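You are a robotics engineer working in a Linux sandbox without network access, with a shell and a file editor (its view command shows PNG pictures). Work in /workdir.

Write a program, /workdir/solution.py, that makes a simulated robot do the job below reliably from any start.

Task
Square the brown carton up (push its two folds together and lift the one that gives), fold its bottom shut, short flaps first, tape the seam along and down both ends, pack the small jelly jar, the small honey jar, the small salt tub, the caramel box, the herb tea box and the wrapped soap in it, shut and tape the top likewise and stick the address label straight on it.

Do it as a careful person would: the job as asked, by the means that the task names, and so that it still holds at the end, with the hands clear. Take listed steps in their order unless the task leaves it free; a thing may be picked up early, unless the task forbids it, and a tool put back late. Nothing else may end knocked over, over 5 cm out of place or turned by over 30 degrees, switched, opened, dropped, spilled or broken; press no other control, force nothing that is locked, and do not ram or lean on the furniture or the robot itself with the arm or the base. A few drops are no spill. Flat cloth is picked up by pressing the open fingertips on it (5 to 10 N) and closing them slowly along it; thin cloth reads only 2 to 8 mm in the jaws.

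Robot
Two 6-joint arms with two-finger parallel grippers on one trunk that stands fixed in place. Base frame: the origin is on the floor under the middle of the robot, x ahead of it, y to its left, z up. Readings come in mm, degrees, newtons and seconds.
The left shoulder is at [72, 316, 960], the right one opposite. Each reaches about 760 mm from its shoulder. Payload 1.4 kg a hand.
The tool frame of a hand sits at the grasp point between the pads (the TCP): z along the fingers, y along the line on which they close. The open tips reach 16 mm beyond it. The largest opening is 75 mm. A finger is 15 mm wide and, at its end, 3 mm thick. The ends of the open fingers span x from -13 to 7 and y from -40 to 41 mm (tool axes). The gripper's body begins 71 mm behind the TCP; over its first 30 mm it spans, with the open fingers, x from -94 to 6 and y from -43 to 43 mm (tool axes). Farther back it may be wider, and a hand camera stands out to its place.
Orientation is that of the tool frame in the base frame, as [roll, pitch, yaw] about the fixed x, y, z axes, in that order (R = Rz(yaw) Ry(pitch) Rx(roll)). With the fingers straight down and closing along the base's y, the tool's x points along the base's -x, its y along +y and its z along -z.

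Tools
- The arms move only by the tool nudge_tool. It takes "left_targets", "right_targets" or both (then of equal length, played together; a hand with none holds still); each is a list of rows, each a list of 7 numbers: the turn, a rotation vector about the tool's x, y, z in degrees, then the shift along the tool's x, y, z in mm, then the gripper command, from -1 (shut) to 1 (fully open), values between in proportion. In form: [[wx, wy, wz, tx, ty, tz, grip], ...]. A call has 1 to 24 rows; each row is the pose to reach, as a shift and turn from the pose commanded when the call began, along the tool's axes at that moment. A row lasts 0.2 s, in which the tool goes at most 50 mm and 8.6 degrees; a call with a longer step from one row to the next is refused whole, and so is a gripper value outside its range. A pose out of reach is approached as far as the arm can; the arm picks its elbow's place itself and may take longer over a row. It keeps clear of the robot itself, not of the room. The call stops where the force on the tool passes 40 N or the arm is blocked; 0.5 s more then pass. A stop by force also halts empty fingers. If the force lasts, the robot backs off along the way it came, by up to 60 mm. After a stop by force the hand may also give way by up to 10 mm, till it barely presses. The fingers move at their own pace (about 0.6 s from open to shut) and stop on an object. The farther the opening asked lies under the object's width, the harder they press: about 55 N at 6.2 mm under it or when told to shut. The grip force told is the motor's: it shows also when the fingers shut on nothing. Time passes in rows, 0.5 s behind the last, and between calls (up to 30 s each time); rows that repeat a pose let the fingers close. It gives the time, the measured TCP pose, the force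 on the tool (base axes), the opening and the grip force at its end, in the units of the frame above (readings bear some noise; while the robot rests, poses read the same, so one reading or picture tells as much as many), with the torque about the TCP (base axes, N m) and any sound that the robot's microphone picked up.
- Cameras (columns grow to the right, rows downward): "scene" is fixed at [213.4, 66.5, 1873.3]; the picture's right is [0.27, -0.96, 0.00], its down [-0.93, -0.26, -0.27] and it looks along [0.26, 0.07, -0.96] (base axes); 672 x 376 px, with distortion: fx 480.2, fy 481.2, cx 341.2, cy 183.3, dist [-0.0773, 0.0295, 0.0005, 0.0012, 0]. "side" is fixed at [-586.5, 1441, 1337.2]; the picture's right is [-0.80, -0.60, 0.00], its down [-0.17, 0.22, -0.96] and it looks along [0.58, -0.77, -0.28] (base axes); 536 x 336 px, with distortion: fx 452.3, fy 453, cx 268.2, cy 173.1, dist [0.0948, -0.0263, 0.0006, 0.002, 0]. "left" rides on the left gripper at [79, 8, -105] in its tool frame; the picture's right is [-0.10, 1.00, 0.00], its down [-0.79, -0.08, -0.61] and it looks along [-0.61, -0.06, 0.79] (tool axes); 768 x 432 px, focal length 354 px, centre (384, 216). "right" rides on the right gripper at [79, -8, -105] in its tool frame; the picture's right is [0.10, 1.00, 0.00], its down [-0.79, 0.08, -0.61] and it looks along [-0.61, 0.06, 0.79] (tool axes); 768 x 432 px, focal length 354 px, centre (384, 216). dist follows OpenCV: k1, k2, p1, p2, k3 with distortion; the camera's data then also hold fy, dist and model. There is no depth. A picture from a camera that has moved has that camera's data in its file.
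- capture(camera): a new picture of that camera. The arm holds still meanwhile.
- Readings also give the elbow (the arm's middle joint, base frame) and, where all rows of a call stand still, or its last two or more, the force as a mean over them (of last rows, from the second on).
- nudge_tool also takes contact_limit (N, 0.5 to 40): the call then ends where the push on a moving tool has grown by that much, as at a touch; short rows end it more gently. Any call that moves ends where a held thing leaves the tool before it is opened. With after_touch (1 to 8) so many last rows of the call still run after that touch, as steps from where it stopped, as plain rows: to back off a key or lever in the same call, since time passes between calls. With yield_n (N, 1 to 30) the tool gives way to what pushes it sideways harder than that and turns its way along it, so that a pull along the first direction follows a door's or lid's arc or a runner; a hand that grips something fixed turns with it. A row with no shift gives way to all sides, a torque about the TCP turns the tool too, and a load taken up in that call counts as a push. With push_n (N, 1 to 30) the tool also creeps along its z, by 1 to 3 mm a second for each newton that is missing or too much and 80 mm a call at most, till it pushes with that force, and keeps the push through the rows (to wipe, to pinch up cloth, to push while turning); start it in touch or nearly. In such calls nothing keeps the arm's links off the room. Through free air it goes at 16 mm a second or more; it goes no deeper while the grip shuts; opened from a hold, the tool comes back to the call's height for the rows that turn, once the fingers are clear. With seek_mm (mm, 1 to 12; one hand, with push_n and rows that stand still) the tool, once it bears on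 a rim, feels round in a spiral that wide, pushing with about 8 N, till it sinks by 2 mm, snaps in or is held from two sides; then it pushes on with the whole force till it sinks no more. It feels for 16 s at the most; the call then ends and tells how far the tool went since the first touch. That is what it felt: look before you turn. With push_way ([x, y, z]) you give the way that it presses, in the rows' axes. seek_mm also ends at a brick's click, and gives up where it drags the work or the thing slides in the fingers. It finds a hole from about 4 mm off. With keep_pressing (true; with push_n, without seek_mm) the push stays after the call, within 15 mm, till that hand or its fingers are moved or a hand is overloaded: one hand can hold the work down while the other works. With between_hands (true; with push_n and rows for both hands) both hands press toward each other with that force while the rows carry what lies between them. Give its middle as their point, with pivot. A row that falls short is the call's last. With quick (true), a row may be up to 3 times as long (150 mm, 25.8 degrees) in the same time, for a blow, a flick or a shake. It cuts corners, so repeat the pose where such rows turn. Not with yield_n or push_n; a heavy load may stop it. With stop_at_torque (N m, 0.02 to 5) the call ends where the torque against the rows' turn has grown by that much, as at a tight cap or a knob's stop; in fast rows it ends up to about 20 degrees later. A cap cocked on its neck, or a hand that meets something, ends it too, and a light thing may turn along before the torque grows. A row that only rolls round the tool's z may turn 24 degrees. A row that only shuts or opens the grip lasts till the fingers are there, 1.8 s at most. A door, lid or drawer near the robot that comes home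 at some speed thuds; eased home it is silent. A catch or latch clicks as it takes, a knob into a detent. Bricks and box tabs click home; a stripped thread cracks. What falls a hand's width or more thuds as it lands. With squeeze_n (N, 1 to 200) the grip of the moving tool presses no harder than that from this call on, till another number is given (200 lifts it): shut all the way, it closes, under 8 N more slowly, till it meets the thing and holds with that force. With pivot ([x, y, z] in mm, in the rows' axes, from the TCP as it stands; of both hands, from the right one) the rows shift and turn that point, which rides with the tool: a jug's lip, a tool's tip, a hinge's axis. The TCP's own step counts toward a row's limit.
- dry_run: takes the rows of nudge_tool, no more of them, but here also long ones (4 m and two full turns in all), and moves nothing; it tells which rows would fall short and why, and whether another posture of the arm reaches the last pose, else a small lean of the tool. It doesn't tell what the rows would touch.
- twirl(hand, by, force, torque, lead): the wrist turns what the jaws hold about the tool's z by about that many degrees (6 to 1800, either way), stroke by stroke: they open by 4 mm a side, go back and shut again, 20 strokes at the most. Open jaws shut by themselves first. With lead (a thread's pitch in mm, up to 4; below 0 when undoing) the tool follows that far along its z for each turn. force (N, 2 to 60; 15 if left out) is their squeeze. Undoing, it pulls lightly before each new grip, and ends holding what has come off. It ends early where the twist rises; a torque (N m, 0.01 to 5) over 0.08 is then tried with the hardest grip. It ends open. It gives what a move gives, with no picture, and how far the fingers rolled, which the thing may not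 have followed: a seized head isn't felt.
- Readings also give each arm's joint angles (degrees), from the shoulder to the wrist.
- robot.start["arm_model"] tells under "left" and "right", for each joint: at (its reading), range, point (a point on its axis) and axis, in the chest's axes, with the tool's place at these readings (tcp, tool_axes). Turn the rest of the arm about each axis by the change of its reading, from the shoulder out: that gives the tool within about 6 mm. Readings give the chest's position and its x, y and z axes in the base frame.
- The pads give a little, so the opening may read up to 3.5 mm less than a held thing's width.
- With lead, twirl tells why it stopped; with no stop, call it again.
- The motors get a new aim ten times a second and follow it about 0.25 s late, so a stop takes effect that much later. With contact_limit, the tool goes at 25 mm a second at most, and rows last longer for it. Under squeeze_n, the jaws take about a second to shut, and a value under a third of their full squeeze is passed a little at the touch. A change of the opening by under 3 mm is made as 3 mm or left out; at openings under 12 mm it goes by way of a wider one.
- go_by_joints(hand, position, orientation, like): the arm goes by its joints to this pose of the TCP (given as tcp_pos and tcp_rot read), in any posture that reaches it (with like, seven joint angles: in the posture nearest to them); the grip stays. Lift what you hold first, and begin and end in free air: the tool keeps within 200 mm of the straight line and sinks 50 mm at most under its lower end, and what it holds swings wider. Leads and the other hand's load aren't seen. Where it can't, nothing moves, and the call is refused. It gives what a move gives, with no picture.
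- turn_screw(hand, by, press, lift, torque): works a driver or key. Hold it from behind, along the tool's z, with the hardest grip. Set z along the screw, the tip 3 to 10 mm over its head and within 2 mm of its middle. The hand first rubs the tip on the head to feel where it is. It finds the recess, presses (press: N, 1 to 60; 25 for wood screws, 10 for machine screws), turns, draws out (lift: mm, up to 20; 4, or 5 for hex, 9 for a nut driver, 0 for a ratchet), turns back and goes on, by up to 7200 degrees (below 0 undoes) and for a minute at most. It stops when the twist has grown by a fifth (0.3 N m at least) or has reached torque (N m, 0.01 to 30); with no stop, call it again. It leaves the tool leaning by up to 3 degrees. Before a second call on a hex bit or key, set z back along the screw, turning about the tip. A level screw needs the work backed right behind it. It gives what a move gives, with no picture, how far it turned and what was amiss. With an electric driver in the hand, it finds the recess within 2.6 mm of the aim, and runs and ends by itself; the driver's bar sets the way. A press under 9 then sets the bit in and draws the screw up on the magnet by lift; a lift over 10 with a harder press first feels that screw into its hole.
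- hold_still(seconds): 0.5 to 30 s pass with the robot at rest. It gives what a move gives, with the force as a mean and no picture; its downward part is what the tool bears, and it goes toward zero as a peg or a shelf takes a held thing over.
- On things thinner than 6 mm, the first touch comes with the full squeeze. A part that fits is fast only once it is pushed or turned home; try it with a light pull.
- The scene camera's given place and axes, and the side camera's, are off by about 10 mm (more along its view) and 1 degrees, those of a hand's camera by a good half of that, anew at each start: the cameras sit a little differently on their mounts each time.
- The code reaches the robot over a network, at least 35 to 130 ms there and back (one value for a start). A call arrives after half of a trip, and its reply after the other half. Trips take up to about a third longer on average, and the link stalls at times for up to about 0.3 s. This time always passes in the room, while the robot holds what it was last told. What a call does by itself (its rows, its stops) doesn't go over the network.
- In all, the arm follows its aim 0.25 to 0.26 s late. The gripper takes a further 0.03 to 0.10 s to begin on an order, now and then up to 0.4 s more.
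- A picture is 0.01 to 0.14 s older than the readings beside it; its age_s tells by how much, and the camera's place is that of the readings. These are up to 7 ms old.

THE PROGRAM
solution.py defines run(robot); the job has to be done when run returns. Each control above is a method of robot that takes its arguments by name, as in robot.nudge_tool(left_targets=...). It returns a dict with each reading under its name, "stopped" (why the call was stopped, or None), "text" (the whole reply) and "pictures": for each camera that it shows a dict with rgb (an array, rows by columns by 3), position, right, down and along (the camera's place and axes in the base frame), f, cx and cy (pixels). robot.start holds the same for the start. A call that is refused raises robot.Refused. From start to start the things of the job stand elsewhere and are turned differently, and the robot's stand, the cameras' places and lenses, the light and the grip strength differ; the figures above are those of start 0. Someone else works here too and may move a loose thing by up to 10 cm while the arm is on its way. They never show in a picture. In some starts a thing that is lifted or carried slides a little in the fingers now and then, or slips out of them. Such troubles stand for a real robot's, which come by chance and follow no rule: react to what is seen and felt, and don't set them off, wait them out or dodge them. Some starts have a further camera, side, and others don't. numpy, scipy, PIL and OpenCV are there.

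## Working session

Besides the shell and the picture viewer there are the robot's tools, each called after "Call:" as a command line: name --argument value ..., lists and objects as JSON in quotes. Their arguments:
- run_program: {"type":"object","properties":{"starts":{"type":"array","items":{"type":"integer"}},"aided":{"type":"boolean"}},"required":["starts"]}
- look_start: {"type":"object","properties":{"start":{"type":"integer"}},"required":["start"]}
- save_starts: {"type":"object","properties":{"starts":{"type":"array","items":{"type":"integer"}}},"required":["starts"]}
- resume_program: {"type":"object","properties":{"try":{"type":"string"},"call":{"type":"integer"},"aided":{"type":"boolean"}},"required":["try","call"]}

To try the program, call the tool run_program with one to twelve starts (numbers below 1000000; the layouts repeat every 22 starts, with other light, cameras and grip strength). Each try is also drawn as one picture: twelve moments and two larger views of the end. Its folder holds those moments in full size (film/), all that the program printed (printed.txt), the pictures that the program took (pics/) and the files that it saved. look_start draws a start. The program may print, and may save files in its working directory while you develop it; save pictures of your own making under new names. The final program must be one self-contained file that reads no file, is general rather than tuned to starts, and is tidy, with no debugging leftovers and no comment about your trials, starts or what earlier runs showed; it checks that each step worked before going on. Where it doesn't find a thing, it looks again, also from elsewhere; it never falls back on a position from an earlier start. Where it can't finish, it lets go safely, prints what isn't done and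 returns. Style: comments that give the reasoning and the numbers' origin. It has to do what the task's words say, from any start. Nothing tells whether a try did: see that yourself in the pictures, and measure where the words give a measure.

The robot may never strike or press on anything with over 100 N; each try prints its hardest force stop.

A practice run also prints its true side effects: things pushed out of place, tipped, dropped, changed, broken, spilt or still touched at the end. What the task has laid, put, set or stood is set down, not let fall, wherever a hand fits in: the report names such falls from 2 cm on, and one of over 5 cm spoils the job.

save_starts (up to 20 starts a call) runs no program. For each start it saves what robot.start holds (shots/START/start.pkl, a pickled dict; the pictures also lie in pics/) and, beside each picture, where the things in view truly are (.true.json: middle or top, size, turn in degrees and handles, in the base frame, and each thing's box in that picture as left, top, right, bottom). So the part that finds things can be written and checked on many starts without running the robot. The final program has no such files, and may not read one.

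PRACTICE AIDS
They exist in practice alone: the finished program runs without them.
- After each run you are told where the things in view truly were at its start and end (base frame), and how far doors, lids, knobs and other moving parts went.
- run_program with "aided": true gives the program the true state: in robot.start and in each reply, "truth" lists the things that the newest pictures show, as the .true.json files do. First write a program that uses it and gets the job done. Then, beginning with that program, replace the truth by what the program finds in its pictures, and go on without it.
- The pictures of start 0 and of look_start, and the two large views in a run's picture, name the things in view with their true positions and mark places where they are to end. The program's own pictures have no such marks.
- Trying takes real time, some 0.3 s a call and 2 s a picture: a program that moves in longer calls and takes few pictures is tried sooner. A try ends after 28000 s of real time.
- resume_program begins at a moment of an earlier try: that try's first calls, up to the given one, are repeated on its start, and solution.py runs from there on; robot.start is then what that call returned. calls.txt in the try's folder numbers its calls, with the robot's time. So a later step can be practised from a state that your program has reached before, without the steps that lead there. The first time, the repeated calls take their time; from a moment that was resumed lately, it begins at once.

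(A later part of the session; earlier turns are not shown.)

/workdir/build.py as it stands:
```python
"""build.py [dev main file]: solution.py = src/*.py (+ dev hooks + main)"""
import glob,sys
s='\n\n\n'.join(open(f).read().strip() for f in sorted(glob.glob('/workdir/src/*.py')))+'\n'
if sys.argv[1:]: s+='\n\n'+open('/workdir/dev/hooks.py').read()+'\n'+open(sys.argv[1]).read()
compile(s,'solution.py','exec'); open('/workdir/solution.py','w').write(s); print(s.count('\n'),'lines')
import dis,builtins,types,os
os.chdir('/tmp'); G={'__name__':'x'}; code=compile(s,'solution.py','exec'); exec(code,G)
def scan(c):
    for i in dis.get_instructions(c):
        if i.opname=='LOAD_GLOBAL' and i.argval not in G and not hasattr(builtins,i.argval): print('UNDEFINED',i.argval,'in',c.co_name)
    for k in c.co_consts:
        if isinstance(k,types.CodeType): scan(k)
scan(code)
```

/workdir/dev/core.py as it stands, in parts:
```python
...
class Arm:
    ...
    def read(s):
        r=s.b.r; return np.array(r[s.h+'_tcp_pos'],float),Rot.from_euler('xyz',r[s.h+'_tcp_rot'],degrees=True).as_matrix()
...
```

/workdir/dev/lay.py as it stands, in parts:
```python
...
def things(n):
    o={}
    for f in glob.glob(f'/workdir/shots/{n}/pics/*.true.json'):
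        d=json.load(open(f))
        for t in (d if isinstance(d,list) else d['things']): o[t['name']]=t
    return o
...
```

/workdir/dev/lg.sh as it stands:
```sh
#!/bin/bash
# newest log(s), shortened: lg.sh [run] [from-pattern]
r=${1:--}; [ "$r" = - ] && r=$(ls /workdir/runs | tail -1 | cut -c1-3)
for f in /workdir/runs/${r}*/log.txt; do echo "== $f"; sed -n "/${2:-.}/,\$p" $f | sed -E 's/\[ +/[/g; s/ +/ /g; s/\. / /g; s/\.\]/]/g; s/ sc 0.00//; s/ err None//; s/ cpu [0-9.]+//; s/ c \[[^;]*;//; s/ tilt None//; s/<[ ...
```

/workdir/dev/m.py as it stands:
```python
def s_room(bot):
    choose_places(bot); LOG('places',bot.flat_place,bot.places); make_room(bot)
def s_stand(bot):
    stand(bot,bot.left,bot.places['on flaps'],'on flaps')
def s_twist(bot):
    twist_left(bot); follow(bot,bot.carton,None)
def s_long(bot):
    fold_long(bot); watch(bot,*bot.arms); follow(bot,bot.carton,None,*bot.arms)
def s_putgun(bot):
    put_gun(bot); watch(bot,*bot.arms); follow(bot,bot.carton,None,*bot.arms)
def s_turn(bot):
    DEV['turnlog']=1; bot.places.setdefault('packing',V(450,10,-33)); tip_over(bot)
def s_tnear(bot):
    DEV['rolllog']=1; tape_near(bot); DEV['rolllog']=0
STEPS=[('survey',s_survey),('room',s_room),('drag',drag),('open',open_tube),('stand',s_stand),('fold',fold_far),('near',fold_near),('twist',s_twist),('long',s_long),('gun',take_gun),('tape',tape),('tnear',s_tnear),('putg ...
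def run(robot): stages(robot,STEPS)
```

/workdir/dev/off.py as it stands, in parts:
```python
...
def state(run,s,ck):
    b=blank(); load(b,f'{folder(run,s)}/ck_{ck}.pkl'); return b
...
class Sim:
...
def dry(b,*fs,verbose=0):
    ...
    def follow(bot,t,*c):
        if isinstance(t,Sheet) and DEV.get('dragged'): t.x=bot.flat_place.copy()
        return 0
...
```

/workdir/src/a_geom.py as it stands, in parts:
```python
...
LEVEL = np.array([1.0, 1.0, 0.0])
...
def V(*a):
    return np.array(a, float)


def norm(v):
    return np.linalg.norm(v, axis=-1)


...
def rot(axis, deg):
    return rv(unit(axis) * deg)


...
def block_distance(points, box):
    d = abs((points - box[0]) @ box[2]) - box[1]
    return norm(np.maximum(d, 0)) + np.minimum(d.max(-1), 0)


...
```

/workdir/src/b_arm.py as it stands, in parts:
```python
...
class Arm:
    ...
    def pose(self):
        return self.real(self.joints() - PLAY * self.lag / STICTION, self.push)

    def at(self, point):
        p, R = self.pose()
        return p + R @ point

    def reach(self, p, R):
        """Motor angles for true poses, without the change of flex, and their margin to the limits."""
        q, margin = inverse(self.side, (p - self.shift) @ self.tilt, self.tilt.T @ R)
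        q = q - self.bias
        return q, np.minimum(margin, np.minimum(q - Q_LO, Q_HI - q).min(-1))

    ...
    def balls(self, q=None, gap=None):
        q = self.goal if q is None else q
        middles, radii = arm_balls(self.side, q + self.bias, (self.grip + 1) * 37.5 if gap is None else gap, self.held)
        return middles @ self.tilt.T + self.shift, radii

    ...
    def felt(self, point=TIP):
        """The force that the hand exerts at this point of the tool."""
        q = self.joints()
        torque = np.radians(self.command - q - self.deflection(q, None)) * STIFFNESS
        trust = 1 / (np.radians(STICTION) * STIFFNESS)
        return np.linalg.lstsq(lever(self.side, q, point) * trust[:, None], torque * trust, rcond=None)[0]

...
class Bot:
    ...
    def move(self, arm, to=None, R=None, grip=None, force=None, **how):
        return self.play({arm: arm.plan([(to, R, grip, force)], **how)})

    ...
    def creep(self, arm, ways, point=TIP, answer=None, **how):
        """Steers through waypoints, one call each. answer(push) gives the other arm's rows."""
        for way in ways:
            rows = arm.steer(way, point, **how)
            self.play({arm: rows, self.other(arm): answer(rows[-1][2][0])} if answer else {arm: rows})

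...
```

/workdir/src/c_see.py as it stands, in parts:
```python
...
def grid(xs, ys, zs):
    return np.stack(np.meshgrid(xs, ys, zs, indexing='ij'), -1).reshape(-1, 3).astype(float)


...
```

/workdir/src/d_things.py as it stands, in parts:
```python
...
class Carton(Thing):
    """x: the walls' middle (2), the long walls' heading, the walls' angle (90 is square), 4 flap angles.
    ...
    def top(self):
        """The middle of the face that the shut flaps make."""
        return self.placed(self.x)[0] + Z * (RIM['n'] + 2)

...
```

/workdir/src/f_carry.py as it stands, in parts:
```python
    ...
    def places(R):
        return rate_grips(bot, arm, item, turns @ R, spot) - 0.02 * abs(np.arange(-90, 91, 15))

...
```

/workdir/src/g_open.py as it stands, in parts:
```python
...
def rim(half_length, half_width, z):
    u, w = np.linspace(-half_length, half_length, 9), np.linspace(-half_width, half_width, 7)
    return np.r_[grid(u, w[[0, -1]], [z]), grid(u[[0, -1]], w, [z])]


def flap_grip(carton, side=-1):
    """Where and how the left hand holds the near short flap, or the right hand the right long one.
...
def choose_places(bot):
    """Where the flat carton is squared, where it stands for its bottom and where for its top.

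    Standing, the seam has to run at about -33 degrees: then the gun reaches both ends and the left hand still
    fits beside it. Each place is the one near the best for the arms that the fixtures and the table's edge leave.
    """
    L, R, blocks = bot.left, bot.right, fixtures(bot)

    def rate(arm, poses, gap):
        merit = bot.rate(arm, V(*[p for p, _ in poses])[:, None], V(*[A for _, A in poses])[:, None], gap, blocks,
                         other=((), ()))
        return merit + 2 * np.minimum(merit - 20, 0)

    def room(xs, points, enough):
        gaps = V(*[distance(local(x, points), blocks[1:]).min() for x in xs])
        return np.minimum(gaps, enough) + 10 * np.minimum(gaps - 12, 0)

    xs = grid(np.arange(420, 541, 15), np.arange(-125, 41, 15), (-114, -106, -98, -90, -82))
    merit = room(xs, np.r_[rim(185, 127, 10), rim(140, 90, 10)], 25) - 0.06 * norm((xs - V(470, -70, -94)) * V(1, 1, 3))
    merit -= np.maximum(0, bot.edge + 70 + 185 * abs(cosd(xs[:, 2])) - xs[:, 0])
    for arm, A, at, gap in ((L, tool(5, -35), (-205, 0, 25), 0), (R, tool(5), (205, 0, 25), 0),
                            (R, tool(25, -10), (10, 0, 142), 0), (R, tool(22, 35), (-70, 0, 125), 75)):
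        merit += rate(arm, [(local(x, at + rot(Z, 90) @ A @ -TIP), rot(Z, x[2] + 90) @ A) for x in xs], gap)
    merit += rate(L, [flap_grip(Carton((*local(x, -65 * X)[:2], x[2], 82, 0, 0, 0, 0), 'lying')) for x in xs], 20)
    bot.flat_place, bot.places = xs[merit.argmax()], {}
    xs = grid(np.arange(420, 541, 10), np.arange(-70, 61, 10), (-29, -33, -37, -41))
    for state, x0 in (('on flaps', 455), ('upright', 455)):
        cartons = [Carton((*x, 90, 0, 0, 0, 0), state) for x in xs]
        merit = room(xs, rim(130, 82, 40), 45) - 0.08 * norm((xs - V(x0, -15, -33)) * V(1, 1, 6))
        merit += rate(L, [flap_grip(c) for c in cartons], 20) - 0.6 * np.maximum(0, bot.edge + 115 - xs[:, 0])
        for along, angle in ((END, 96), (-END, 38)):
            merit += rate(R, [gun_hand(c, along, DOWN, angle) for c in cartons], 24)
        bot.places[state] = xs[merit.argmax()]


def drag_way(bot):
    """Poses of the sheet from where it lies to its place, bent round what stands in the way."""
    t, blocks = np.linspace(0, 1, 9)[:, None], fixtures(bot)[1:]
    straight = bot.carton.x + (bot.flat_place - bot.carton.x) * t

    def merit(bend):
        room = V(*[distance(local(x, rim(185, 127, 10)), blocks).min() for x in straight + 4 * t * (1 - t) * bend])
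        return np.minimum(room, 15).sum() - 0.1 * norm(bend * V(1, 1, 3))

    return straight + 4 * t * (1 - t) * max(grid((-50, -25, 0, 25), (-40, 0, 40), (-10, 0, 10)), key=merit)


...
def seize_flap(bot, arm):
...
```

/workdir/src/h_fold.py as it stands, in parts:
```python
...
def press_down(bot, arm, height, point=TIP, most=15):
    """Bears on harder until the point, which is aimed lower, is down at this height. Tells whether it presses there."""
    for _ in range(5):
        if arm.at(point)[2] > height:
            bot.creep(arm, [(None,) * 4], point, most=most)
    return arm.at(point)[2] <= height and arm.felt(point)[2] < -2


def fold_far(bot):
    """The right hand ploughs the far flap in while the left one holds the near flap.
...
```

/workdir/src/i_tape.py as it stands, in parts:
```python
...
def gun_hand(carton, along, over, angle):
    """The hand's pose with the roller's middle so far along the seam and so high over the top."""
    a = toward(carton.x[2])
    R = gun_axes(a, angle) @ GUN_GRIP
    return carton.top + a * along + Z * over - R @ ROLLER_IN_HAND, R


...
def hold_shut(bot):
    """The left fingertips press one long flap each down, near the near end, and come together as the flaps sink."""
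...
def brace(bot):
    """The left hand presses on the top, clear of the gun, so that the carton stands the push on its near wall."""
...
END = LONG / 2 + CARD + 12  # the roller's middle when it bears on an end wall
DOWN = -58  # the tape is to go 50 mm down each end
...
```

```bash
cd /workdir; grep -h beside runs/07[0-2]_start1/log.txt runs/069_start1/log.txt | head; cat > /tmp/t10.py <<'E'
exec(open('/workdir/dev/off.py').read())
out=[]
LOG=lambda *a: out.append(a) if a and a[0]=='beside' else None
b=state(85,1,'end'); L,R=b.arms
b.go=lambda *a,**k:None; b.play=lambda *a,**k:None; Arm.plan=lambda *a,**k:None; Arm.at=lambda s,p:V(0,0,0)
for state_,xs in (('upright',(480,500,520)),('on flaps',(440,460,490))):
 for az in (-25,-31,-37):
  for x in xs:
    o=''
    for y in (-40,0,30):
      c=b.things[0]=b.carton=Carton((x,y,az,90,90,90,90,90),state_); out.clear()
      hold_shut(b); brace(b)
      far=R.reach(*gun_hand(c,END,DOWN,96))[1]; q=R.reach(*gun_hand(c,-END,DOWN,38))[0]; mid,rad=R.balls(q,24); dm=(block_distance(mid,b.room[0])-rad).min()
      o+=f' | y{y:4d} hold {out[0][1]:3.0f}/{out[0][2]:3.0f} brace {out[1][1]:3.0f}/{out[1][2]:3.0f} far {far:3.0f} m {dm:3.0f}'
    print(state_[:2],az,x,o)
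E
export OMP_NUM_THREADS=1 OPENBLAS_NUM_THREADS=1; python3 /tmp/t10.py
```

```text
beside 52.13300807568878 65.68524357039011 [423.2   3.6 899. ] [ 0.4 -0.2 -0.9]
beside 50.863365218545916 68.13654156792664 [506.2  14.9 899. ] [ 0.  -0.5 -0.9]
beside 52.13300807568878 65.68524357039011 [423.2   3.6 899. ] [ 0.4 -0.2 -0.9]
beside 48.863365218545916 45.07077725789124 [495.5 -24.9 899. ] [ 0.  -0.5 -0.9]
beside 49.53041267190337 52.427883251908355 [490.7 -33.7 899. ] [ 0.  -0.6 -0.8]
up -25 480  | y -40 hold  50/ 97 brace  54/ 71 far  27 m -14 | y   0 hold  50/ 96 brace  54/ 63 far  25 m -14 | y  30 hold  50/ 96 brace  54/ 50 far  23 m -14
up -25 500  | y -40 hold  50/ 98 brace  54/ 63 far  14 m   2 | y   0 hold  50/ 96 brace  54/ 54 far  13 m   2 | y  30 hold  50/ 97 brace  53/ 46 far   9 m   2
up -25 520  | y -40 hold  50/ 99 brace  53/ 57 far  -7 m  21 | y   0 hold  50/ 97 brace  54/ 46 far -11 m  21 | y  30 hold  50/ 97 brace  52/ 48 far -22 m  21
up -31 480  | y -40 hold  50/ 98 brace  54/ 46 far  36 m  -8 | y   0 hold  50/ 99 brace  52/ 46 far  38 m  -8 | y  30 hold  50/100 brace  48/ 44 far  36 m  -8
up -31 500  | y -40 hold  50/ 99 brace  52/ 52 far  30 m  12 | y   0 hold  50/ 99 brace  51/ 46 far  29 m  12 | y  30 hold  50/100 brace  48/ 44 far  27 m  12
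up -31 520  | y -40 hold  50/100 brace  51/ 48 far  19 m  24 | y   0 hold  50/100 brace  48/ 46 far  17 m  24 | y  30 hold  50/101 brace  48/ 37 far  15 m  24
up -37 480  | y -40 hold  50/101 brace  48/ 47 far  41 m   4 | y   0 hold  50/103 brace  48/ 35 far  45 m   4 | y  30 hold  50/106 brace  47/ 23 far  47 m   4
up -37 500  | y -40 hold  50/102 brace  48/ 43 far  41 m  21 | y   0 hold  50/103 brace  48/ 27 far  41 m  21 | y  30 hold  50/106 brace  44/ 22 far  39 m  21
up -37 520  | y -40 hold  50/103 brace  48/ 31 far  33 m  26 | y   0 hold  50/104 brace  48/ 21 far  32 m  26 | y  30 hold  50/106 brace  41/ 20 far  30 m  26
on -25 440  | y -40 hold  50/ 91 brace  54/ 77 far  32 m  36 | y   0 hold  50/ 90 brace  54/ 68 far  31 m  36 | y  30 hold  50/ 90 brace  54/ 47 far  30 m  36
on -25 460  | y -40 hold  50/ 92 brace  54/ 66 far  22 m  42 | y   0 hold  50/ 90 brace  54/ 59 far  21 m  42 | y  30 hold  50/ 91 brace  54/ 48 far  19 m  42
on -25 490  | y -40 hold  50/ 93 brace  53/ 56 far  -1 m  58 | y   0 hold  50/ 91 brace  54/ 47 far  -3 m  58 | y  30 hold  50/ 91 brace  52/ 50 far  -9 m  58
on -31 440  | y -40 hold  50/ 91 brace  54/ 52 far  37 m  36 | y   0 hold  50/ 92 brace  52/ 48 far  41 m  36 | y  30 hold  50/ 93 brace  43/ 41 far  41 m  36
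on -31 460  | y -40 hold  50/ 92 brace  52/ 56 far  36 m  42 | y   0 hold  50/ 92 brace  52/ 44 far  35 m  42 | y  30 hold  50/ 93 brace  47/ 32 far  33 m  42
on -31 490  | y -40 hold  50/ 93 brace  51/ 44 far  21 m  59 | y   0 hold  50/ 93 brace  50/ 43 far  20 m  59 | y  30 hold  50/ 94 brace  48/ 29 far  17 m  59
on -37 440  | y -40 hold  50/ 94 brace  50/ 46 far  41 m  36 | y   0 hold  50/ 96 brace  43/ 30 far  45 m  36 | y  30 hold  50/ 98 brace  25/ 12 far  49 m  36
on -37 460  | y -40 hold  50/ 94 brace  46/ 44 far  41 m  43 | y   0 hold  50/ 96 brace  42/ 26 far  45 m  43 | y  30 hold  50/ 98 brace  32/ 11 far  44 m  43
on -37 490  | y -40 hold  50/ 95 brace  41/ 34 far  34 m  61 | y   0 hold  50/ 96 brace  36/ 14 far  33 m  61 | y  30 hold  50/ 98 brace  26/  7 far  32 m  61
```

```bash
cd /workdir; grep -h "moved [0-9][0-9]" runs/0[5-8]*/log.txt | grep -v "flat carton" | cut -c1-110 | head -20
```

```text
    saw jelly jar [391. 193.  -1.] moved 66 sup 0.89/47 sc 0.10 cpu 0.3 err [-2.1 -0.7  0. ] 
    saw carton [490.   5. -99.  93.   1.   1.  -3.  -1.] moved 22 sup 0.93/333 sc 0.00 cpu 0.2 err None  c [48
    saw carton [492. -26. -25.  94.   8.  -7.   5.   4.] moved 23 sup 0.67/147 sc 0.00 cpu 0.1 err None  c [45
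    saw carton [ 467.   21. -104.   92.    1.    2.   -1.   -1.] moved 23 sup 0.93/407 sc 0.00 cpu 0.2 err Non
    saw carton [479. -21. -26.  89.  16.   2.   3.   1.] moved 13 sup 0.93/139 sc 0.00 cpu 0.2 err None  c [44
    saw carton [459. -32. -43.  89.   0.  -1.   5.  -4.] moved 52 sup 0.77/312 sc 0.56 cpu 0.5 err None  c [40
```

```bash
cd /workdir
python3 - <<'E'
s=open('src/g_open.py').read()
old=s[s.index("    xs = grid(np.arange(420, 541, 10), np.arange(-70, 61, 10), (-29, -33, -37, -41))"):s.index("def drag_way")]
new='''    xs = grid(np.arange(420, 541, 10), np.arange(-75, 61, 10), (-25, -29, -33, -37))
    free = room(xs, rim(130, 82, 40), 45) - 0.6 * np.maximum(0, bot.edge + 115 - xs[:, 0])
    for job, state, best in (('bottom', 'on flaps', (450, -25, -29)), ('packing', 'upright', (460, 5, -33)),
                             ('top', 'upright', (500, -35, -29))):
        cartons = [Carton((*x, 90, 0, 0, 0, 0), state) for x in xs]
        merit = free - 0.12 * norm((xs - best) * V(1, 1, 6)) + rate(L, [flap_grip(c) for c in cartons], 20)
        if job == 'packing':
            merit += 0.3 * rate(R, [flap_grip(c, 1) for c in cartons], 20)
        else:
            merit += sum(rate(R, [gun_hand(c, along, DOWN, angle) for c in cartons], 24) for along, angle in ((END, 96), (-END, 38)))
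            merit -= 2 * np.maximum(0, 0.15 * xs[:, 1] - xs[:, 2] - 31)
        bot.places[job] = xs[merit.argmax()]


'''
s=s.replace(old,new)
s=s.replace('''    """Where the flat carton is squared, where it stands for its bottom and where for its top.

    Standing, the seam has to run at about -33 degrees: then''','''    """Where the flat carton is squared, and where it stands for its bottom, for packing and for its top.

    Standing, the seam has to run at about -29 degrees: then''')
s+='''

def slide(bot, place):
    """The left hand takes the near flap and slides the carton to this place, which takes up to 5 N when it is full."""
    L, carton = bot.left, bot.carton
    seize_flap(bot, L)
    for _ in range(4):
        change = place - carton.x[:3]
        if norm(change * V(1, 1, 4)) < 20:
            return
        (p, R), middle = L.pose(), carton.p
        bot.creep(L, [(middle + change * LEVEL * t + T @ (p - middle), T @ R, None, 0 * X)
                      for t in np.linspace(0, 1, 3 + int(norm(change * V(1, 1, 4)) / 15))[1:]
                      for T in [rot(Z, change[2] * t)]], 0 * X, most=8, rows=2)
        bot.move(L, *L.pose(), force=0 * X)
        carton.x[:3] = place
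        follow(bot, carton, None, bot.right)
'''
open('src/g_open.py','w').write(s)
s=open('dev/m.py').read()
s=s.replace("bot.places['on flaps'],'on flaps')","bot.places.get('bottom',bot.places.get('on flaps')),'on flaps')")
s=s.replace("('end',lambda b:None),('pack',pack)]","('pack',pack),('end',lambda b:None),('slide',s_slide),('fold2',fold_far),('near2',fold_near),('twist2',s_twist),('long2',s_long),('gun2',take_gun),('tape2',tape),('tnear2',s_tnear),('putgun2',s_putgun)]")
s=s.replace("STEPS=","def s_slide(bot):\n    slide(bot,bot.places.get('top',V(500,-35,-29)))\nSTEPS=")
open('dev/m.py','w').write(s)
E
cat > /tmp/t8.py <<'E'
exec(open('/workdir/dev/off.py').read())
for run,s in ((59,1),(59,8),(59,14),(59,0),(59,17),(59,5),(59,3)):
    try: b=state(run,s,'room')
    except Exception as e: continue
    choose_places(b); print(s,b.flat_place,b.places,b.edge)
b=state(85,1,'end')
dry(b,lambda b:slide(b,V(500,-35,-29)),fold,take_gun,tape,tape_near,put_gun)
E
export OMP_NUM_THREADS=1 OPENBLAS_NUM_THREADS=1; python3 /tmp/t8.py; ls -d runs/*/ck_room.pkl
```

```text
1 [480. -65. -98.] {'bottom': array([460., -25., -29.]), 'packing': array([460.,   5., -33.]), 'top': array([510., -35., -33.])} 346.61807760236275
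8 [ 450.  -65. -106.] {'bottom': array([450., -25., -29.]), 'packing': array([450.,   5., -33.]), 'top': array([510., -15., -33.])} 278.37720000555925
14 [ 420.  -35. -114.] {'bottom': array([420.,  -5., -29.]), 'packing': array([440.,  15., -33.]), 'top': array([510.,  55., -33.])} 287.60541174683055
FAILED the tape did not take
t135 
runs/058_start1/ck_room.pkl
runs/058_start14/ck_room.pkl
runs/058_start7/ck_room.pkl
runs/059_start1/ck_room.pkl
runs/059_start14/ck_room.pkl
runs/059_start8/ck_room.pkl
```

```bash
cd /workdir; sed -i "s/V(500,-35,-29)/V(505,-35,-31)/" dev/m.py; python3 build.py dev/m.py
```

```text
2413 lines
```

Call:
resume_program --try "085_start1" --call 438 --aided true

```text
start 1: the program ran to its end; ended at 671 s after 57 calls; force stops 0; side effects: parcel left top is still touched; parcel right top is still touched; parcel back top is still touched; picture: runs/086_start1/film.png
truly, at the start (base frame, mm): brown carton middle [539.0, -40.0, 722.0], turned -100.0 degrees; small jelly jar middle [438.0, 242.0, 751.0], turned -137.0 degrees; brown carton inside top [495.0, -32.0, 798.0], turned -100.0 degrees; small honey jar middle [545.0, 364.0, 751.0], turned -42.0 degrees; small salt tub middle [525.0, 496.0, 750.0], turned 70.0 degrees; caramel box middle [377.0, -52.0, 750.0], turned -107.0 degrees; herb tea box middle [419.0, -373.0, 752.0], turned -89.0 degrees; wrapped soap middle [419.0, -461.0, 737.0], turned -116.0 degrees; address label middle [659.0, 353.0, 795.0], turned -99.0 degrees; brown carton back bottom flap middle [427.0, -173.0, 731.0], turned to 0.0 degrees (shut 90.0, open 0.0); brown carton right bottom flap middle [425.0, -208.0, 724.0], turned to -0.0 degrees (shut 90.0, open 0.0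); brown carton front bottom flap middle [452.0, -25.0, 722.0], turned to 0.0 degrees (shut 90.0, open 0.0); brown carton left bottom flap middle [461.0, 9.0, 728.0], turned to 0.0 degrees (shut 90.0, open 0.0); brown carton back wall middle [514.0, -188.0, 731.0], turned to 178.0 degrees (shut 90.0, open 0.0); brown carton left wall middle [545.0, -5.0, 728.0], turned to 2.0 degrees (shut 90.0, open 0.0); brown carton back top flap middle [602.0, -203.0, 731.0], turned to 0.0 degrees (shut 90.0, open 0.0)
truly, at the end (base frame, mm): brown carton middle [469.0, -102.0, 772.0], turned 150.0 degrees; small jelly jar middle [592.0, -34.0, 758.0], turned 107.0 degrees; brown carton inside top [507.0, -36.0, 728.0], turned 150.0 degrees; small honey jar middle [467.0, 35.0, 758.0], turned -143.0 degrees; small salt tub middle [527.0, 5.0, 753.0], turned 47.0 degrees; caramel box middle [424.0, -34.0, 757.0], turned -31.0 degrees; herb tea box middle [544.0, -104.0, 759.0], turned -31.0 degrees; wrapped soap middle [487.0, -54.0, 740.0], turned 149.0 degrees; address label middle [659.0, 353.0, 795.0], turned -99.0 degrees; brown carton left top flap middle [568.0, -73.0, 812.0], turned to 100.8 degrees (shut 90.0, open 0.0); brown carton right top flap middle [442.0, 4.0, 818.0], turned to 91.8 degrees (shut 90.0, open 0.0); brown carton front top flap middle [468.0, -103.0, 861.0], turned to -1.2 degrees (shut 90.0, open 0.0); brown carton back top flap middle [541.0, 34.0, 861.0], turned to -0.7 degrees (shut 90.0, open 0.0); brown carton left wall middle [601.0, -91.0, 772.0], turned to 87.5 degrees (shut 90.0, open 0.0); brown carton right wall middle [408.0, 22.0, 772.0], turned to 87.5 degrees (shut 90.0, open 0.0); brown carton back wall middle [541.0, 34.0, 772.0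], turned to 92.5 degrees (shut 90.0, open 0.0)
truly, parts that move: brown carton back bottom flap turns from 90 (shut) to 0 (open) degrees: 0 at the start, 0 to 90.2 on the way, 90.2 at the end; brown carton right bottom flap turns from 90 (shut) to 0 (open) degrees: -0 at the start, -0 to 89.9 on the way, 89.8 at the end; brown carton front bottom flap turns from 90 (shut) to 0 (open) degrees: 0 at the start, 0 to 90.2 on the way, 90.1 at the end; brown carton left bottom flap turns from 90 (shut) to 0 (open) degrees: 0 at the start, 0 to 89.9 on the way, 89.7 at the end; brown carton back wall turns from 90 (shut) to 0 (open) degrees: 178 at the start, 92.5 to 178 on the way, 92.5 at the end; brown carton left wall turns from 90 (shut) to 0 (open) degrees: 2 at the start, 2 to 87.5 on the way, 87.5 at the end; brown carton back top flap turns from 90 (shut) to 0 (open) degrees: 0 at the start, -2.3 to 0.9 on the way, -0.7 at the end; brown carton right top flap turns from 90 (shut) to 0 (open) degrees: 1.3 at the start, 0.3 to 91.8 on the way, 91.8 at the end
FAILED near2 Failed('the short flaps did not fold')
```

```bash
cd /workdir; dev/lg.sh | cut -c1-170
```

```text
== /workdir/runs/086_start1/log.txt
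restored /workdir/runs/085_start1/ck_end.key
CKPT end call 438 t 617
CKPT slide call 438 t 617
#439 t621 go | l [328 24 930] e[0 0 -1] f[-0.3 -0.4 0.6] g45
 saw carton [447 8 -32 92 4 2 6 -1] moved 1 sup 0.78/342 cin [448, 3, 728] yaw 147.0; rb=90 bt=1 ft=-0 lt=0 rt=1 bw=92 rw=88
#443 t622 seize_flap | l [333 22 919] e[3 -1 1] f[-0.4 -0.8 -0.1] g45
#444 t624 seize_flap | l [330 21 881] e[1 -2 5] f[-0.3 -0.6 -0.5] g45
#445 t625 seize_flap | l [329 22 881] e[0 -1 5] f[-0.2 -1.1 -0.8] g3
#446 t626 slide | l [331 19 881] e[-7 4 1] f[0.5 -2.7 -2.8] g3
#447 t627 slide | l [340 10 881] e[-7 3 0] f[2.3 -4 -3.3] g3
#448 t628 slide | l [353 1 881] e[-5 1 0] f[3.5 -4.8 -3.8] g3
#449 t629 slide | l [368 -10 881] e[0 -2 1] f[3.6 -4.3 -3.6] g3
#450 t630 slide | l [381 -17 881] e[3 -2 1] f[3 -3.9 -3.7] g3
#451 t631 slide | l [387 -23 881] e[0 0 1] f[2.8 -3.8 -3.8] g3
#452 t632 slide | l [387 -22 881] e[1 1 -1] f[-0.4 -0.7 0.1] g3
 saw carton [509 -30 -30 90 6 6 2 -3] moved 6 sup 0.92/198 cin [507, -36, 728] yaw 150.0; fb=90 rb=90 bt=-2 ft=-0 rt=3 bw=92 rw=88
CKPT fold2 call 454 t 632
 dq [0.4 -1.3 2.6 -2.1 0.4 0.6]
#455 t635 go | r [634 -102 942] e[-1 -1 1] f[0.1 0 -0.5] g0
 saw carton [505 -37 -30 92 3 6 1 -4] moved 8 sup 0.84/83 cin [507, -36, 728] yaw 150.0; rb=90 bt=-2 ft=-0 lt=0 rt=3 lw=88 rw=88
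#458 t636 fold_far | r [627 -108 879] e[-2 0 -7] f[-0.5 -0.3 1.9] g0
#459 t637 fold_far | r [608 -103 880] e[-6 -3 -6] f[-1.7 0.2 1.6] g0 | l [388 -22 881] e[2 1 0] f[0.8 -1.1 -0.3] g3
#460 t638 fold_far | r [599 -97 880] e[-1 -4 -6] f[-2.8 0.8 1.6] g0 | l [387 -23 881] e[1 0 0] f[1.1 -1.3 0.2] g3
#461 t639 fold_far | r [591 -93 878] e[3 -7 -3] f[-4 1.6 2.7] g0 | l [387 -22 881] e[1 1 -1] f[1.3 -1.8 0.1] g3
#462 t640 fold_far | r [577 -83 876] e[1 -3 1] f[-3.9 2 2.6] g0 | l [387 -22 880] e[1 1 -1] f[2.5 -2.3 -0 ] g3
#463 t640 fold_far | r [570 -73 876] e[5 0 10] f[-3.1 2.9 0.3] g0 | l [387 -22 880] e[0 1 -1] f[2.2 -2.6 -0 ] g3
#464 t641 fold_far | r [558 -64 860] e[0 6 4] f[-3.7 2 -0.8] g0 | l [387 -23 881] e[0 0 -1] f[1.9 -3 0 ] g3
#465 t642 fold_far | r [555 -62 856] e[3 5 9] f[-0.8 1.9 -3.9] g0 | l [387 -23 881] e[1 0 -1] f[1 -2.1 0 ] g3
#466 t643 fold_far | r [548 -60 835] e[-1 5 0] f[0.9 1.4 -5.6] g0 | l [388 -23 881] e[1 0 0] f[-0.2 -2 -0 ] g3
#467 t644 fold_far | r [547 -60 822] e[0 4 -1] f[0.7 -0 -5 ] g0 | l [388 -23 881] e[1 0 -1] f[-0.5 -1 0 ] g3
#468 t645 fold_far | r [549 -63 812] e[0 2 1] f[1.6 -0.7 -5 ] g0 | l [388 -23 881] e[1 0 0] f[-0.4 -0.2 -0.2] g3
 TRUE cin [507, -36, 728] yaw 150.0; fb=90 lb=90 bt=-2 ft=-0 lt=104 rt=3 lw=88
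#470 t647 fold_far | r [615 -100 844] e[-1 1 3] f[1.2 0.4 -2.1] g0 | l [388 -23 881] e[1 0 -1] f[-0.2 -0.9 -0.2] g3
CKPT near2 call 470 t 647
#471 t648 fold_near | l [386 -22 881] e[-1 1 0] f[-0 -1.1 -0.3] g38
#472 t649 lift | l [385 -24 928] e[-1 -1 -3] f[-0.1 1 1.5] g38
#473 t652 fold_near | l [416 74 917] e[-2 1 -4] f[0.3 0.2 1.6] g75
#474 t653 fold_near | l [422 70 879] e[-1 -1 1] f[0.6 -0.2 -3 ] g75 | r [611 -101 810] e[-4 -1 -1] f[2.1 1.1 -3.9] g0
#475 t654 fold_near | l [437 65 877] e[1 0 -1] f[1.5 -0.7 -0.4] g75 | r [611 -99 810] e[-4 2 0] f[0.6 1.5 -5.5] g0
#476 t655 fold_near | l [447 60 875] e[-1 2 -2] f[2.6 -1.2 0.8] g75 | r [612 -99 811] e[-3 2 1] f[-0.6 2 -6.6] g0
#477 t656 fold_near | l [465 49 877] e[2 -1 4] f[3 -1.6 -1.1] g75 | r [612 -99 811] e[-3 2 1] f[-1.2 2 -6.8] g0
#478 t657 fold_near | l [474 43 868] e[1 -1 1] f[2.7 -1.2 -1.8] g75 | r [612 -99 811] e[-3 2 1] f[-1 1.9 -6.4] g0
#479 t658 fold_near | l [483 39 856] e[6 -3 -2] f[1.8 -0.2 -0.9] g75 | r [612 -99 811] e[-4 2 1] f[-0.5 1.6 -5.8] g0
#480 t659 fold_near | l [483 39 852] e[5 -2 5] f[0.8 0.1 -2.4] g75 | r [612 -102 809] e[-4 -1 -2] f[1.4 0.7 -2.8] g0
#481 t660 fold_near | l [479 42 839] e[2 0 2] f[-0.7 0.8 -4.4] g75 | r [612 -102 809] e[-4 -1 -2] f[1.4 0.6 -2.8] g0
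#482 t660 fold_near | l [477 43 837] e[3 -1 7] f[-0 -0.7 -8.5] g75 | r [612 -102 809] e[-4 -1 -2] f[1.4 0.6 -2.8] g0
#483 t661 fold_near | l [477 44 835] e[5 -1 10] f[1 -2.5 -11.6] g75 | r [612 -102 809] e[-4 -1 -2] f[1.4 0.6 -2.8] g0
#484 t662 press_down | l [477 44 835] e[5 -1 10] f[1.9 -4 -14.5] g75
#485 t663 press_down | l [476 44 833] e[4 -1 8] f[2 -4.2 -14 ] g75
#486 t664 press_down | l [475 44 833] e[3 -1 8] f[2.8 -4.9 -13.9] g75
#487 t664 press_down | l [475 44 833] e[3 -1 8] f[3.2 -5.2 -13.1] g75
#488 t665 press_down | l [475 45 832] e[3 -1 7] f[3.3 -5.3 -12.4] g75
 TRUE cin [507, -36, 728] yaw 150.0; lb=90 bt=-1 lt=53 rt=92 bw=92 lw=88 rw=88
#490 t667 fold_near | r [566 -73 867] e[0 1 -1] f[-0.7 -0.3 1.3] g0
#491 t668 fold_near | r [557 -71 855] e[2 -3 2] f[-0.9 -0.1 1.5] g0
#492 t669 fold_near | r [542 -69 834] e[-7 -4 -6] f[1 0.8 -4.4] g0
#493 t670 fold_near | r [542 -69 819] e[-5 -4 -9] f[1.7 1.3 -4.4] g0
#494 t670 fold_near | r [543 -66 815] e[-4 -2 -3] f[2.3 1.8 -4.6] g0
 TRUE cin [507, -36, 728] yaw 150.0; bt=-1 ft=-1 lt=101 rt=92 bw=92 lw=88 rw=88
FAILED near2 the short flaps did not fold
```

```bash
cd /workdir; python3 - <<'E'
s=open('src/h_fold.py').read()
s=s.replace('''    """Bears on harder until the point, which is aimed lower, is down at this height. Tells whether it presses there."""
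    for _ in range(5):
        if arm.at(point)[2] > height:
            bot.creep(arm, [(None,) * 4], point, most=most)
    return arm.at(point)[2] <= height and arm.felt(point)[2] < -2''','''    """Bears on harder until the point, which is aimed lower, is down at this height.

    Tells whether it presses there, give or take the 7 mm by which the arm's place is in doubt.
    """
    for _ in range(4):
        if arm.at(point)[2] > height:
            bot.creep(arm, [(None,) * 4], point, most=most)
    return arm.at(point)[2] <= height + 7 and arm.felt(point)[2] < -2''')
open('src/h_fold.py','w').write(s)
E
python3 build.py dev/m.py
```

```text
2416 lines
```

Call:
resume_program --try "086_start1" --call 470 --aided true

```text
start 1: the program ran to its end; ended at 738 s after 75 calls; force stops 0; side effects: parcel back top is still touched; parcel front top is still touched; parcel gun is still touched; picture: runs/087_start1/film.png
truly, at the start (base frame, mm): brown carton middle [539.0, -40.0, 722.0], turned -100.0 degrees; small jelly jar middle [438.0, 242.0, 751.0], turned -137.0 degrees; brown carton inside top [495.0, -32.0, 798.0], turned -100.0 degrees; small honey jar middle [545.0, 364.0, 751.0], turned -42.0 degrees; small salt tub middle [525.0, 496.0, 750.0], turned 70.0 degrees; caramel box middle [377.0, -52.0, 750.0], turned -107.0 degrees; herb tea box middle [419.0, -373.0, 752.0], turned -89.0 degrees; wrapped soap middle [419.0, -461.0, 737.0], turned -116.0 degrees; address label middle [659.0, 353.0, 795.0], turned -99.0 degrees; brown carton back bottom flap middle [427.0, -173.0, 731.0], turned to 0.0 degrees (shut 90.0, open 0.0); brown carton right bottom flap middle [425.0, -208.0, 724.0], turned to -0.0 degrees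 (shut 90.0, open 0.0); brown carton front bottom flap middle [452.0, -25.0, 722.0], turned to 0.0 degrees (shut 90.0, open 0.0); brown carton left bottom flap middle [461.0, 9.0, 728.0], turned to 0.0 degrees (shut 90.0, open 0.0); brown carton back wall middle [514.0, -188.0, 731.0], turned to 178.0 degrees (shut 90.0, open 0.0); brown carton left wall middle [545.0, -5.0, 728.0], turned to 2.0 degrees (shut 90.0, open 0.0); brown carton back top flap middle [602.0, -203.0, 731.0], turned to 0.0 degrees (shut 90.0, open 0.0)
truly, at the end (base frame, mm): brown carton middle [471.0, -107.0, 772.0], turned 157.0 degrees; herb tea box middle [548.0, -98.0, 759.0], turned -26.0 degrees; address label middle [659.0, 353.0, 795.0], turned -99.0 degrees; brown carton right top flap middle [433.0, -6.0, 819.0], turned to 90.0 degrees (shut 90.0, open 0.0); brown carton right wall middle [398.0, 9.0, 772.0], turned to 89.5 degrees (shut 90.0, open 0.0); red tape gun middle [623.0, -88.0, 1003.0], turned -22.0 degrees; brown carton back top flap middle [516.0, 0.0, 823.0], turned to 89.6 degrees (shut 90.0, open 0.0); brown carton front top flap middle [486.0, -72.0, 823.0], turned to 90.3 degrees (shut 90.0, open 0.0); brown carton back wall middle [531.0, 35.0, 772.0], turned to 90.5 degrees (shut 90.0, open 0.0); brown carton left top flap middle [569.0, -65.0, 819.0], turned to 90.0 degrees (shut 90.0, open 0.0); brown carton left wall middle [604.0, -80.0, 772.0], turned to 89.5 degrees (shut 90.0, open 0.0); leaflet middle [899.0, 67.0, 853.0], turned -83.0 degrees; label feeder middle [685.0, 349.0, 757.0], turned -99.0 degrees
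truly, parts that move: brown carton back bottom flap turns from 90 (shut) to 0 (open) degrees: 0 at the start, 0 to 90 on the way, 90 at the end; brown carton right bottom flap turns from 90 (shut) to 0 (open) degrees: -0 at the start, -0 to 89.9 on the way, 89.7 at the end; brown carton front bottom flap turns from 90 (shut) to 0 (open) degrees: 0 at the start, 0 to 90.2 on the way, 90 at the end; brown carton left bottom flap turns from 90 (shut) to 0 (open) degrees: 0 at the start, 0 to 89.8 on the way, 89.7 at the end; brown carton back wall turns from 90 (shut) to 0 (open) degrees: 178 at the start, 90.5 to 178 on the way, 90.5 at the end; brown carton left wall turns from 90 (shut) to 0 (open) degrees: 2 at the start, 2 to 89.5 on the way, 89.5 at the end; brown carton back top flap turns from 90 (shut) to 0 (open) degrees: 0 at the start, -2.3 to 90.3 on the way, 89.6 at the end; brown carton right top flap turns from 90 (shut) to 0 (open) degrees: 1.3 at the start, 0.5 to 104 on the way, 90 at the end
FAILED tape2 Failed('the right hand cannot reach [636. -90. 769.]')
```

```bash
cd /workdir; dev/lg.sh - "CKPT twist2" | cut -c1-150
```

```text
== /workdir/runs/087_start1/log.txt
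CKPT twist2 call 494 t 669
#495 t673 twist_left | l [476 65 828] e[-4 2 0] f[2.1 -0.6 -12.7] g9
 TRUE cin [507, -36, 728] yaw 150.0; lb=90 bt=58 ft=-2 lt=102 rt=104 bw=92 lw=88 rw=88
#497 t675 lift | r [546 -64 905] e[0 0 -3] f[-1.7 -0.7 2.7] g0
#498 t677 twist_left | l [478 66 830] e[-3 3 3] f[4 -0.9 -18.6] g5
 saw carton [501 -31 -32 94 82 90 34 -1] moved inf sup 0.82/90 sc 0.54 rb=90 bt=38 ft=-2 lt=83 rt=96 bw=92 lw=88 rw=88
CKPT long2 call 504 t 677
#505 t683 go | r [486 -143 924] e[-1 -2 1] f[0.6 -0.4 -2.5] g0
#506 t684 fold_long | r [491 -136 885] e[0 -2 0] f[0.3 -0 -1.2] g0
#507 t685 fold_long | r [495 -124 883] e[-1 2 -2] f[0.7 1.5 -0.3] g0 | l [474 68 825] e[-6 4 -1] f[-1.3 -1.7 1.1] g5
#508 t686 fold_long | r [495 -120 883] e[-1 -5 -1] f[2.4 4 -0.9] g0 | l [475 68 826] e[-5 5 0] f[-2.9 -3.3 1.3] g5
#509 t687 fold_long | r [499 -113 882] e[-5 -9 1] f[3.6 6.1 -2.6] g0 | l [475 69 826] e[-5 5 0] f[-2.9 -5.3 0.9] g5
#510 t688 fold_long | r [511 -101 879] e[-1 -8 3] f[4 7.8 -4.2] g0 | l [476 69 826] e[-4 6 0] f[-3.3 -7.2 0.6] g5
#511 t688 fold_long | r [523 -77 862] e[4 4 -5] f[2 6.9 -3.8] g0 | l [476 69 826] e[-4 6 0] f[-3.1 -8.1 0.5] g5
#512 t689 fold_long | r [527 -70 854] e[4 4 -2] f[0.8 5.4 -4.2] g0 | l [476 68 826] e[-4 5 0] f[-0.6 -7 -0.1] g5
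#513 t690 fold_long | r [529 -66 845] e[4 5 3] f[0.2 3.8 -5.9] g0 | l [475 68 826] e[-5 4 0] f[2.6 -6.3 -1.2] g5
#514 t691 fold_long | r [532 -62 828] e[5 8 -3] f[-1.8 1.4 -7 ] g0 | l [475 67 825] e[-5 4 -1] f[5.3 -5.6 -2.6] g5
#515 t692 fold_long | r [532 -62 828] e[4 7 1] f[-2.9 -0.8 -10 ] g0 | l [476 69 825] e[-4 5 -1] f[6.5 -3.2 -2.6] g4
 TRUE rb=90 bt=36 ft=90 lt=90 rt=94 bw=90 lw=90 rw=90
#517 t693 fold_long | l [480 74 831] e[0 10 5] f[3.3 -1.9 -3.3] g25
#518 t694 fold_long | l [423 62 867] e[-1 -3 0] f[-0.1 0.3 0 ] g25
#519 t697 go | l [484 52 916] e[-1 1 0] f[1.9 -1.2 -1.7] g0
#520 t698 fold_long | l [488 54 886] e[1 -1 1] f[2.2 -1.3 -2.8] g0
#521 t699 fold_long | l [472 36 872] e[-5 -3 -6] f[1 -1.7 -2.4] g0
#522 t699 fold_long | l [468 28 865] e[-3 0 -3] f[-0.3 -2.7 -3.8] g0
#523 t700 fold_long | l [466 23 860] e[0 3 2] f[1.3 -3.1 -6.1] g0
#524 t701 fold_long | l [473 23 852] e[10 8 6] f[0.6 -3.7 -7.2] g0
#525 t702 fold_long | l [465 9 841] e[4 -3 6] f[2.4 -4.2 -10.5] g0
#526 t703 fold_long | l [462 4 836] e[1 -8 8] f[2.9 -2.5 -10.9] g0
 TRUE rb=90 bt=90 ft=90 lt=90 rt=90 bw=90 lw=90 rw=90
#528 t704 lift | l [460 11 915] e[0 -1 -2] f[-2.4 1.6 2.9] g0 | r [526 -69 914] e[-3 0 -4] f[-0.9 -0.4 3.1] g0
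#529 t707 go | l [306 235 988] e[0 2 2] f[0.3 -0.7 -1.7] g75
#530 t710 go | r [309 -233 988] e[3 0 1] f[0.3 0.5 -0.5] g75
 saw carton [503 -33 -23 90 83 84 48 56] moved 5 sup 0.92/402 sc 0.54 bb=90 fb=90 rb=90 bt=45 ft=52 lt=87 rt=87 bw=90 lw=90 rw=90
CKPT gun2 call 533 t 710
#534 t716 go | r [590 -461 819] e[-1 -1 2] f[0.2 0 0.1] g75
 saw tape gun [559 -502 50] moved 5 sup 0.63/121 sc 0.67 err [-0.4 0.4 1.3] 
#537 t718 seize_gun | r [588 -465 729] e[-1 0 2] f[-0.3 0.2 0.2] g75
#538 t720 seize_gun | r [589 -466 727] e[0 -1 0] f[-0.5 0.2 0.4] g22
#539 t721 seize_gun | r [589 -466 771] e[0 -1 -1] f[-1.2 -0.2 2.2] g22
#540 t722 lift | r [585 -464 825] e[-4 1 -7] f[-0.4 -0.4 2.4] g22
CKPT tape2 call 540 t 722
beside 52.13300807568878 74.84761701249207 [448.1 -9.9 827 ] [0.5 -0.2 -0.9]
#541 t725 go | l [450 -11 900] e[2 -1 3] f[0.8 -0.5 -1.4] g75
#542 t728 hold_shut | l [442 -6 832] e[-6 3 5] f[3 -2.1 -26.6] g44
 TRUE bt=90 ft=90 lt=90 rt=90 bw=90 lw=90 rw=90
 dq [1 -1.7 2.7 -1.4 0.4 1.3]
#545 t738 go | r [596 -51 1037] e[-5 0 1] f[0.9 1.3 -0.7] g22
FAILED tape2 the right hand cannot reach [636 -90 769]
```

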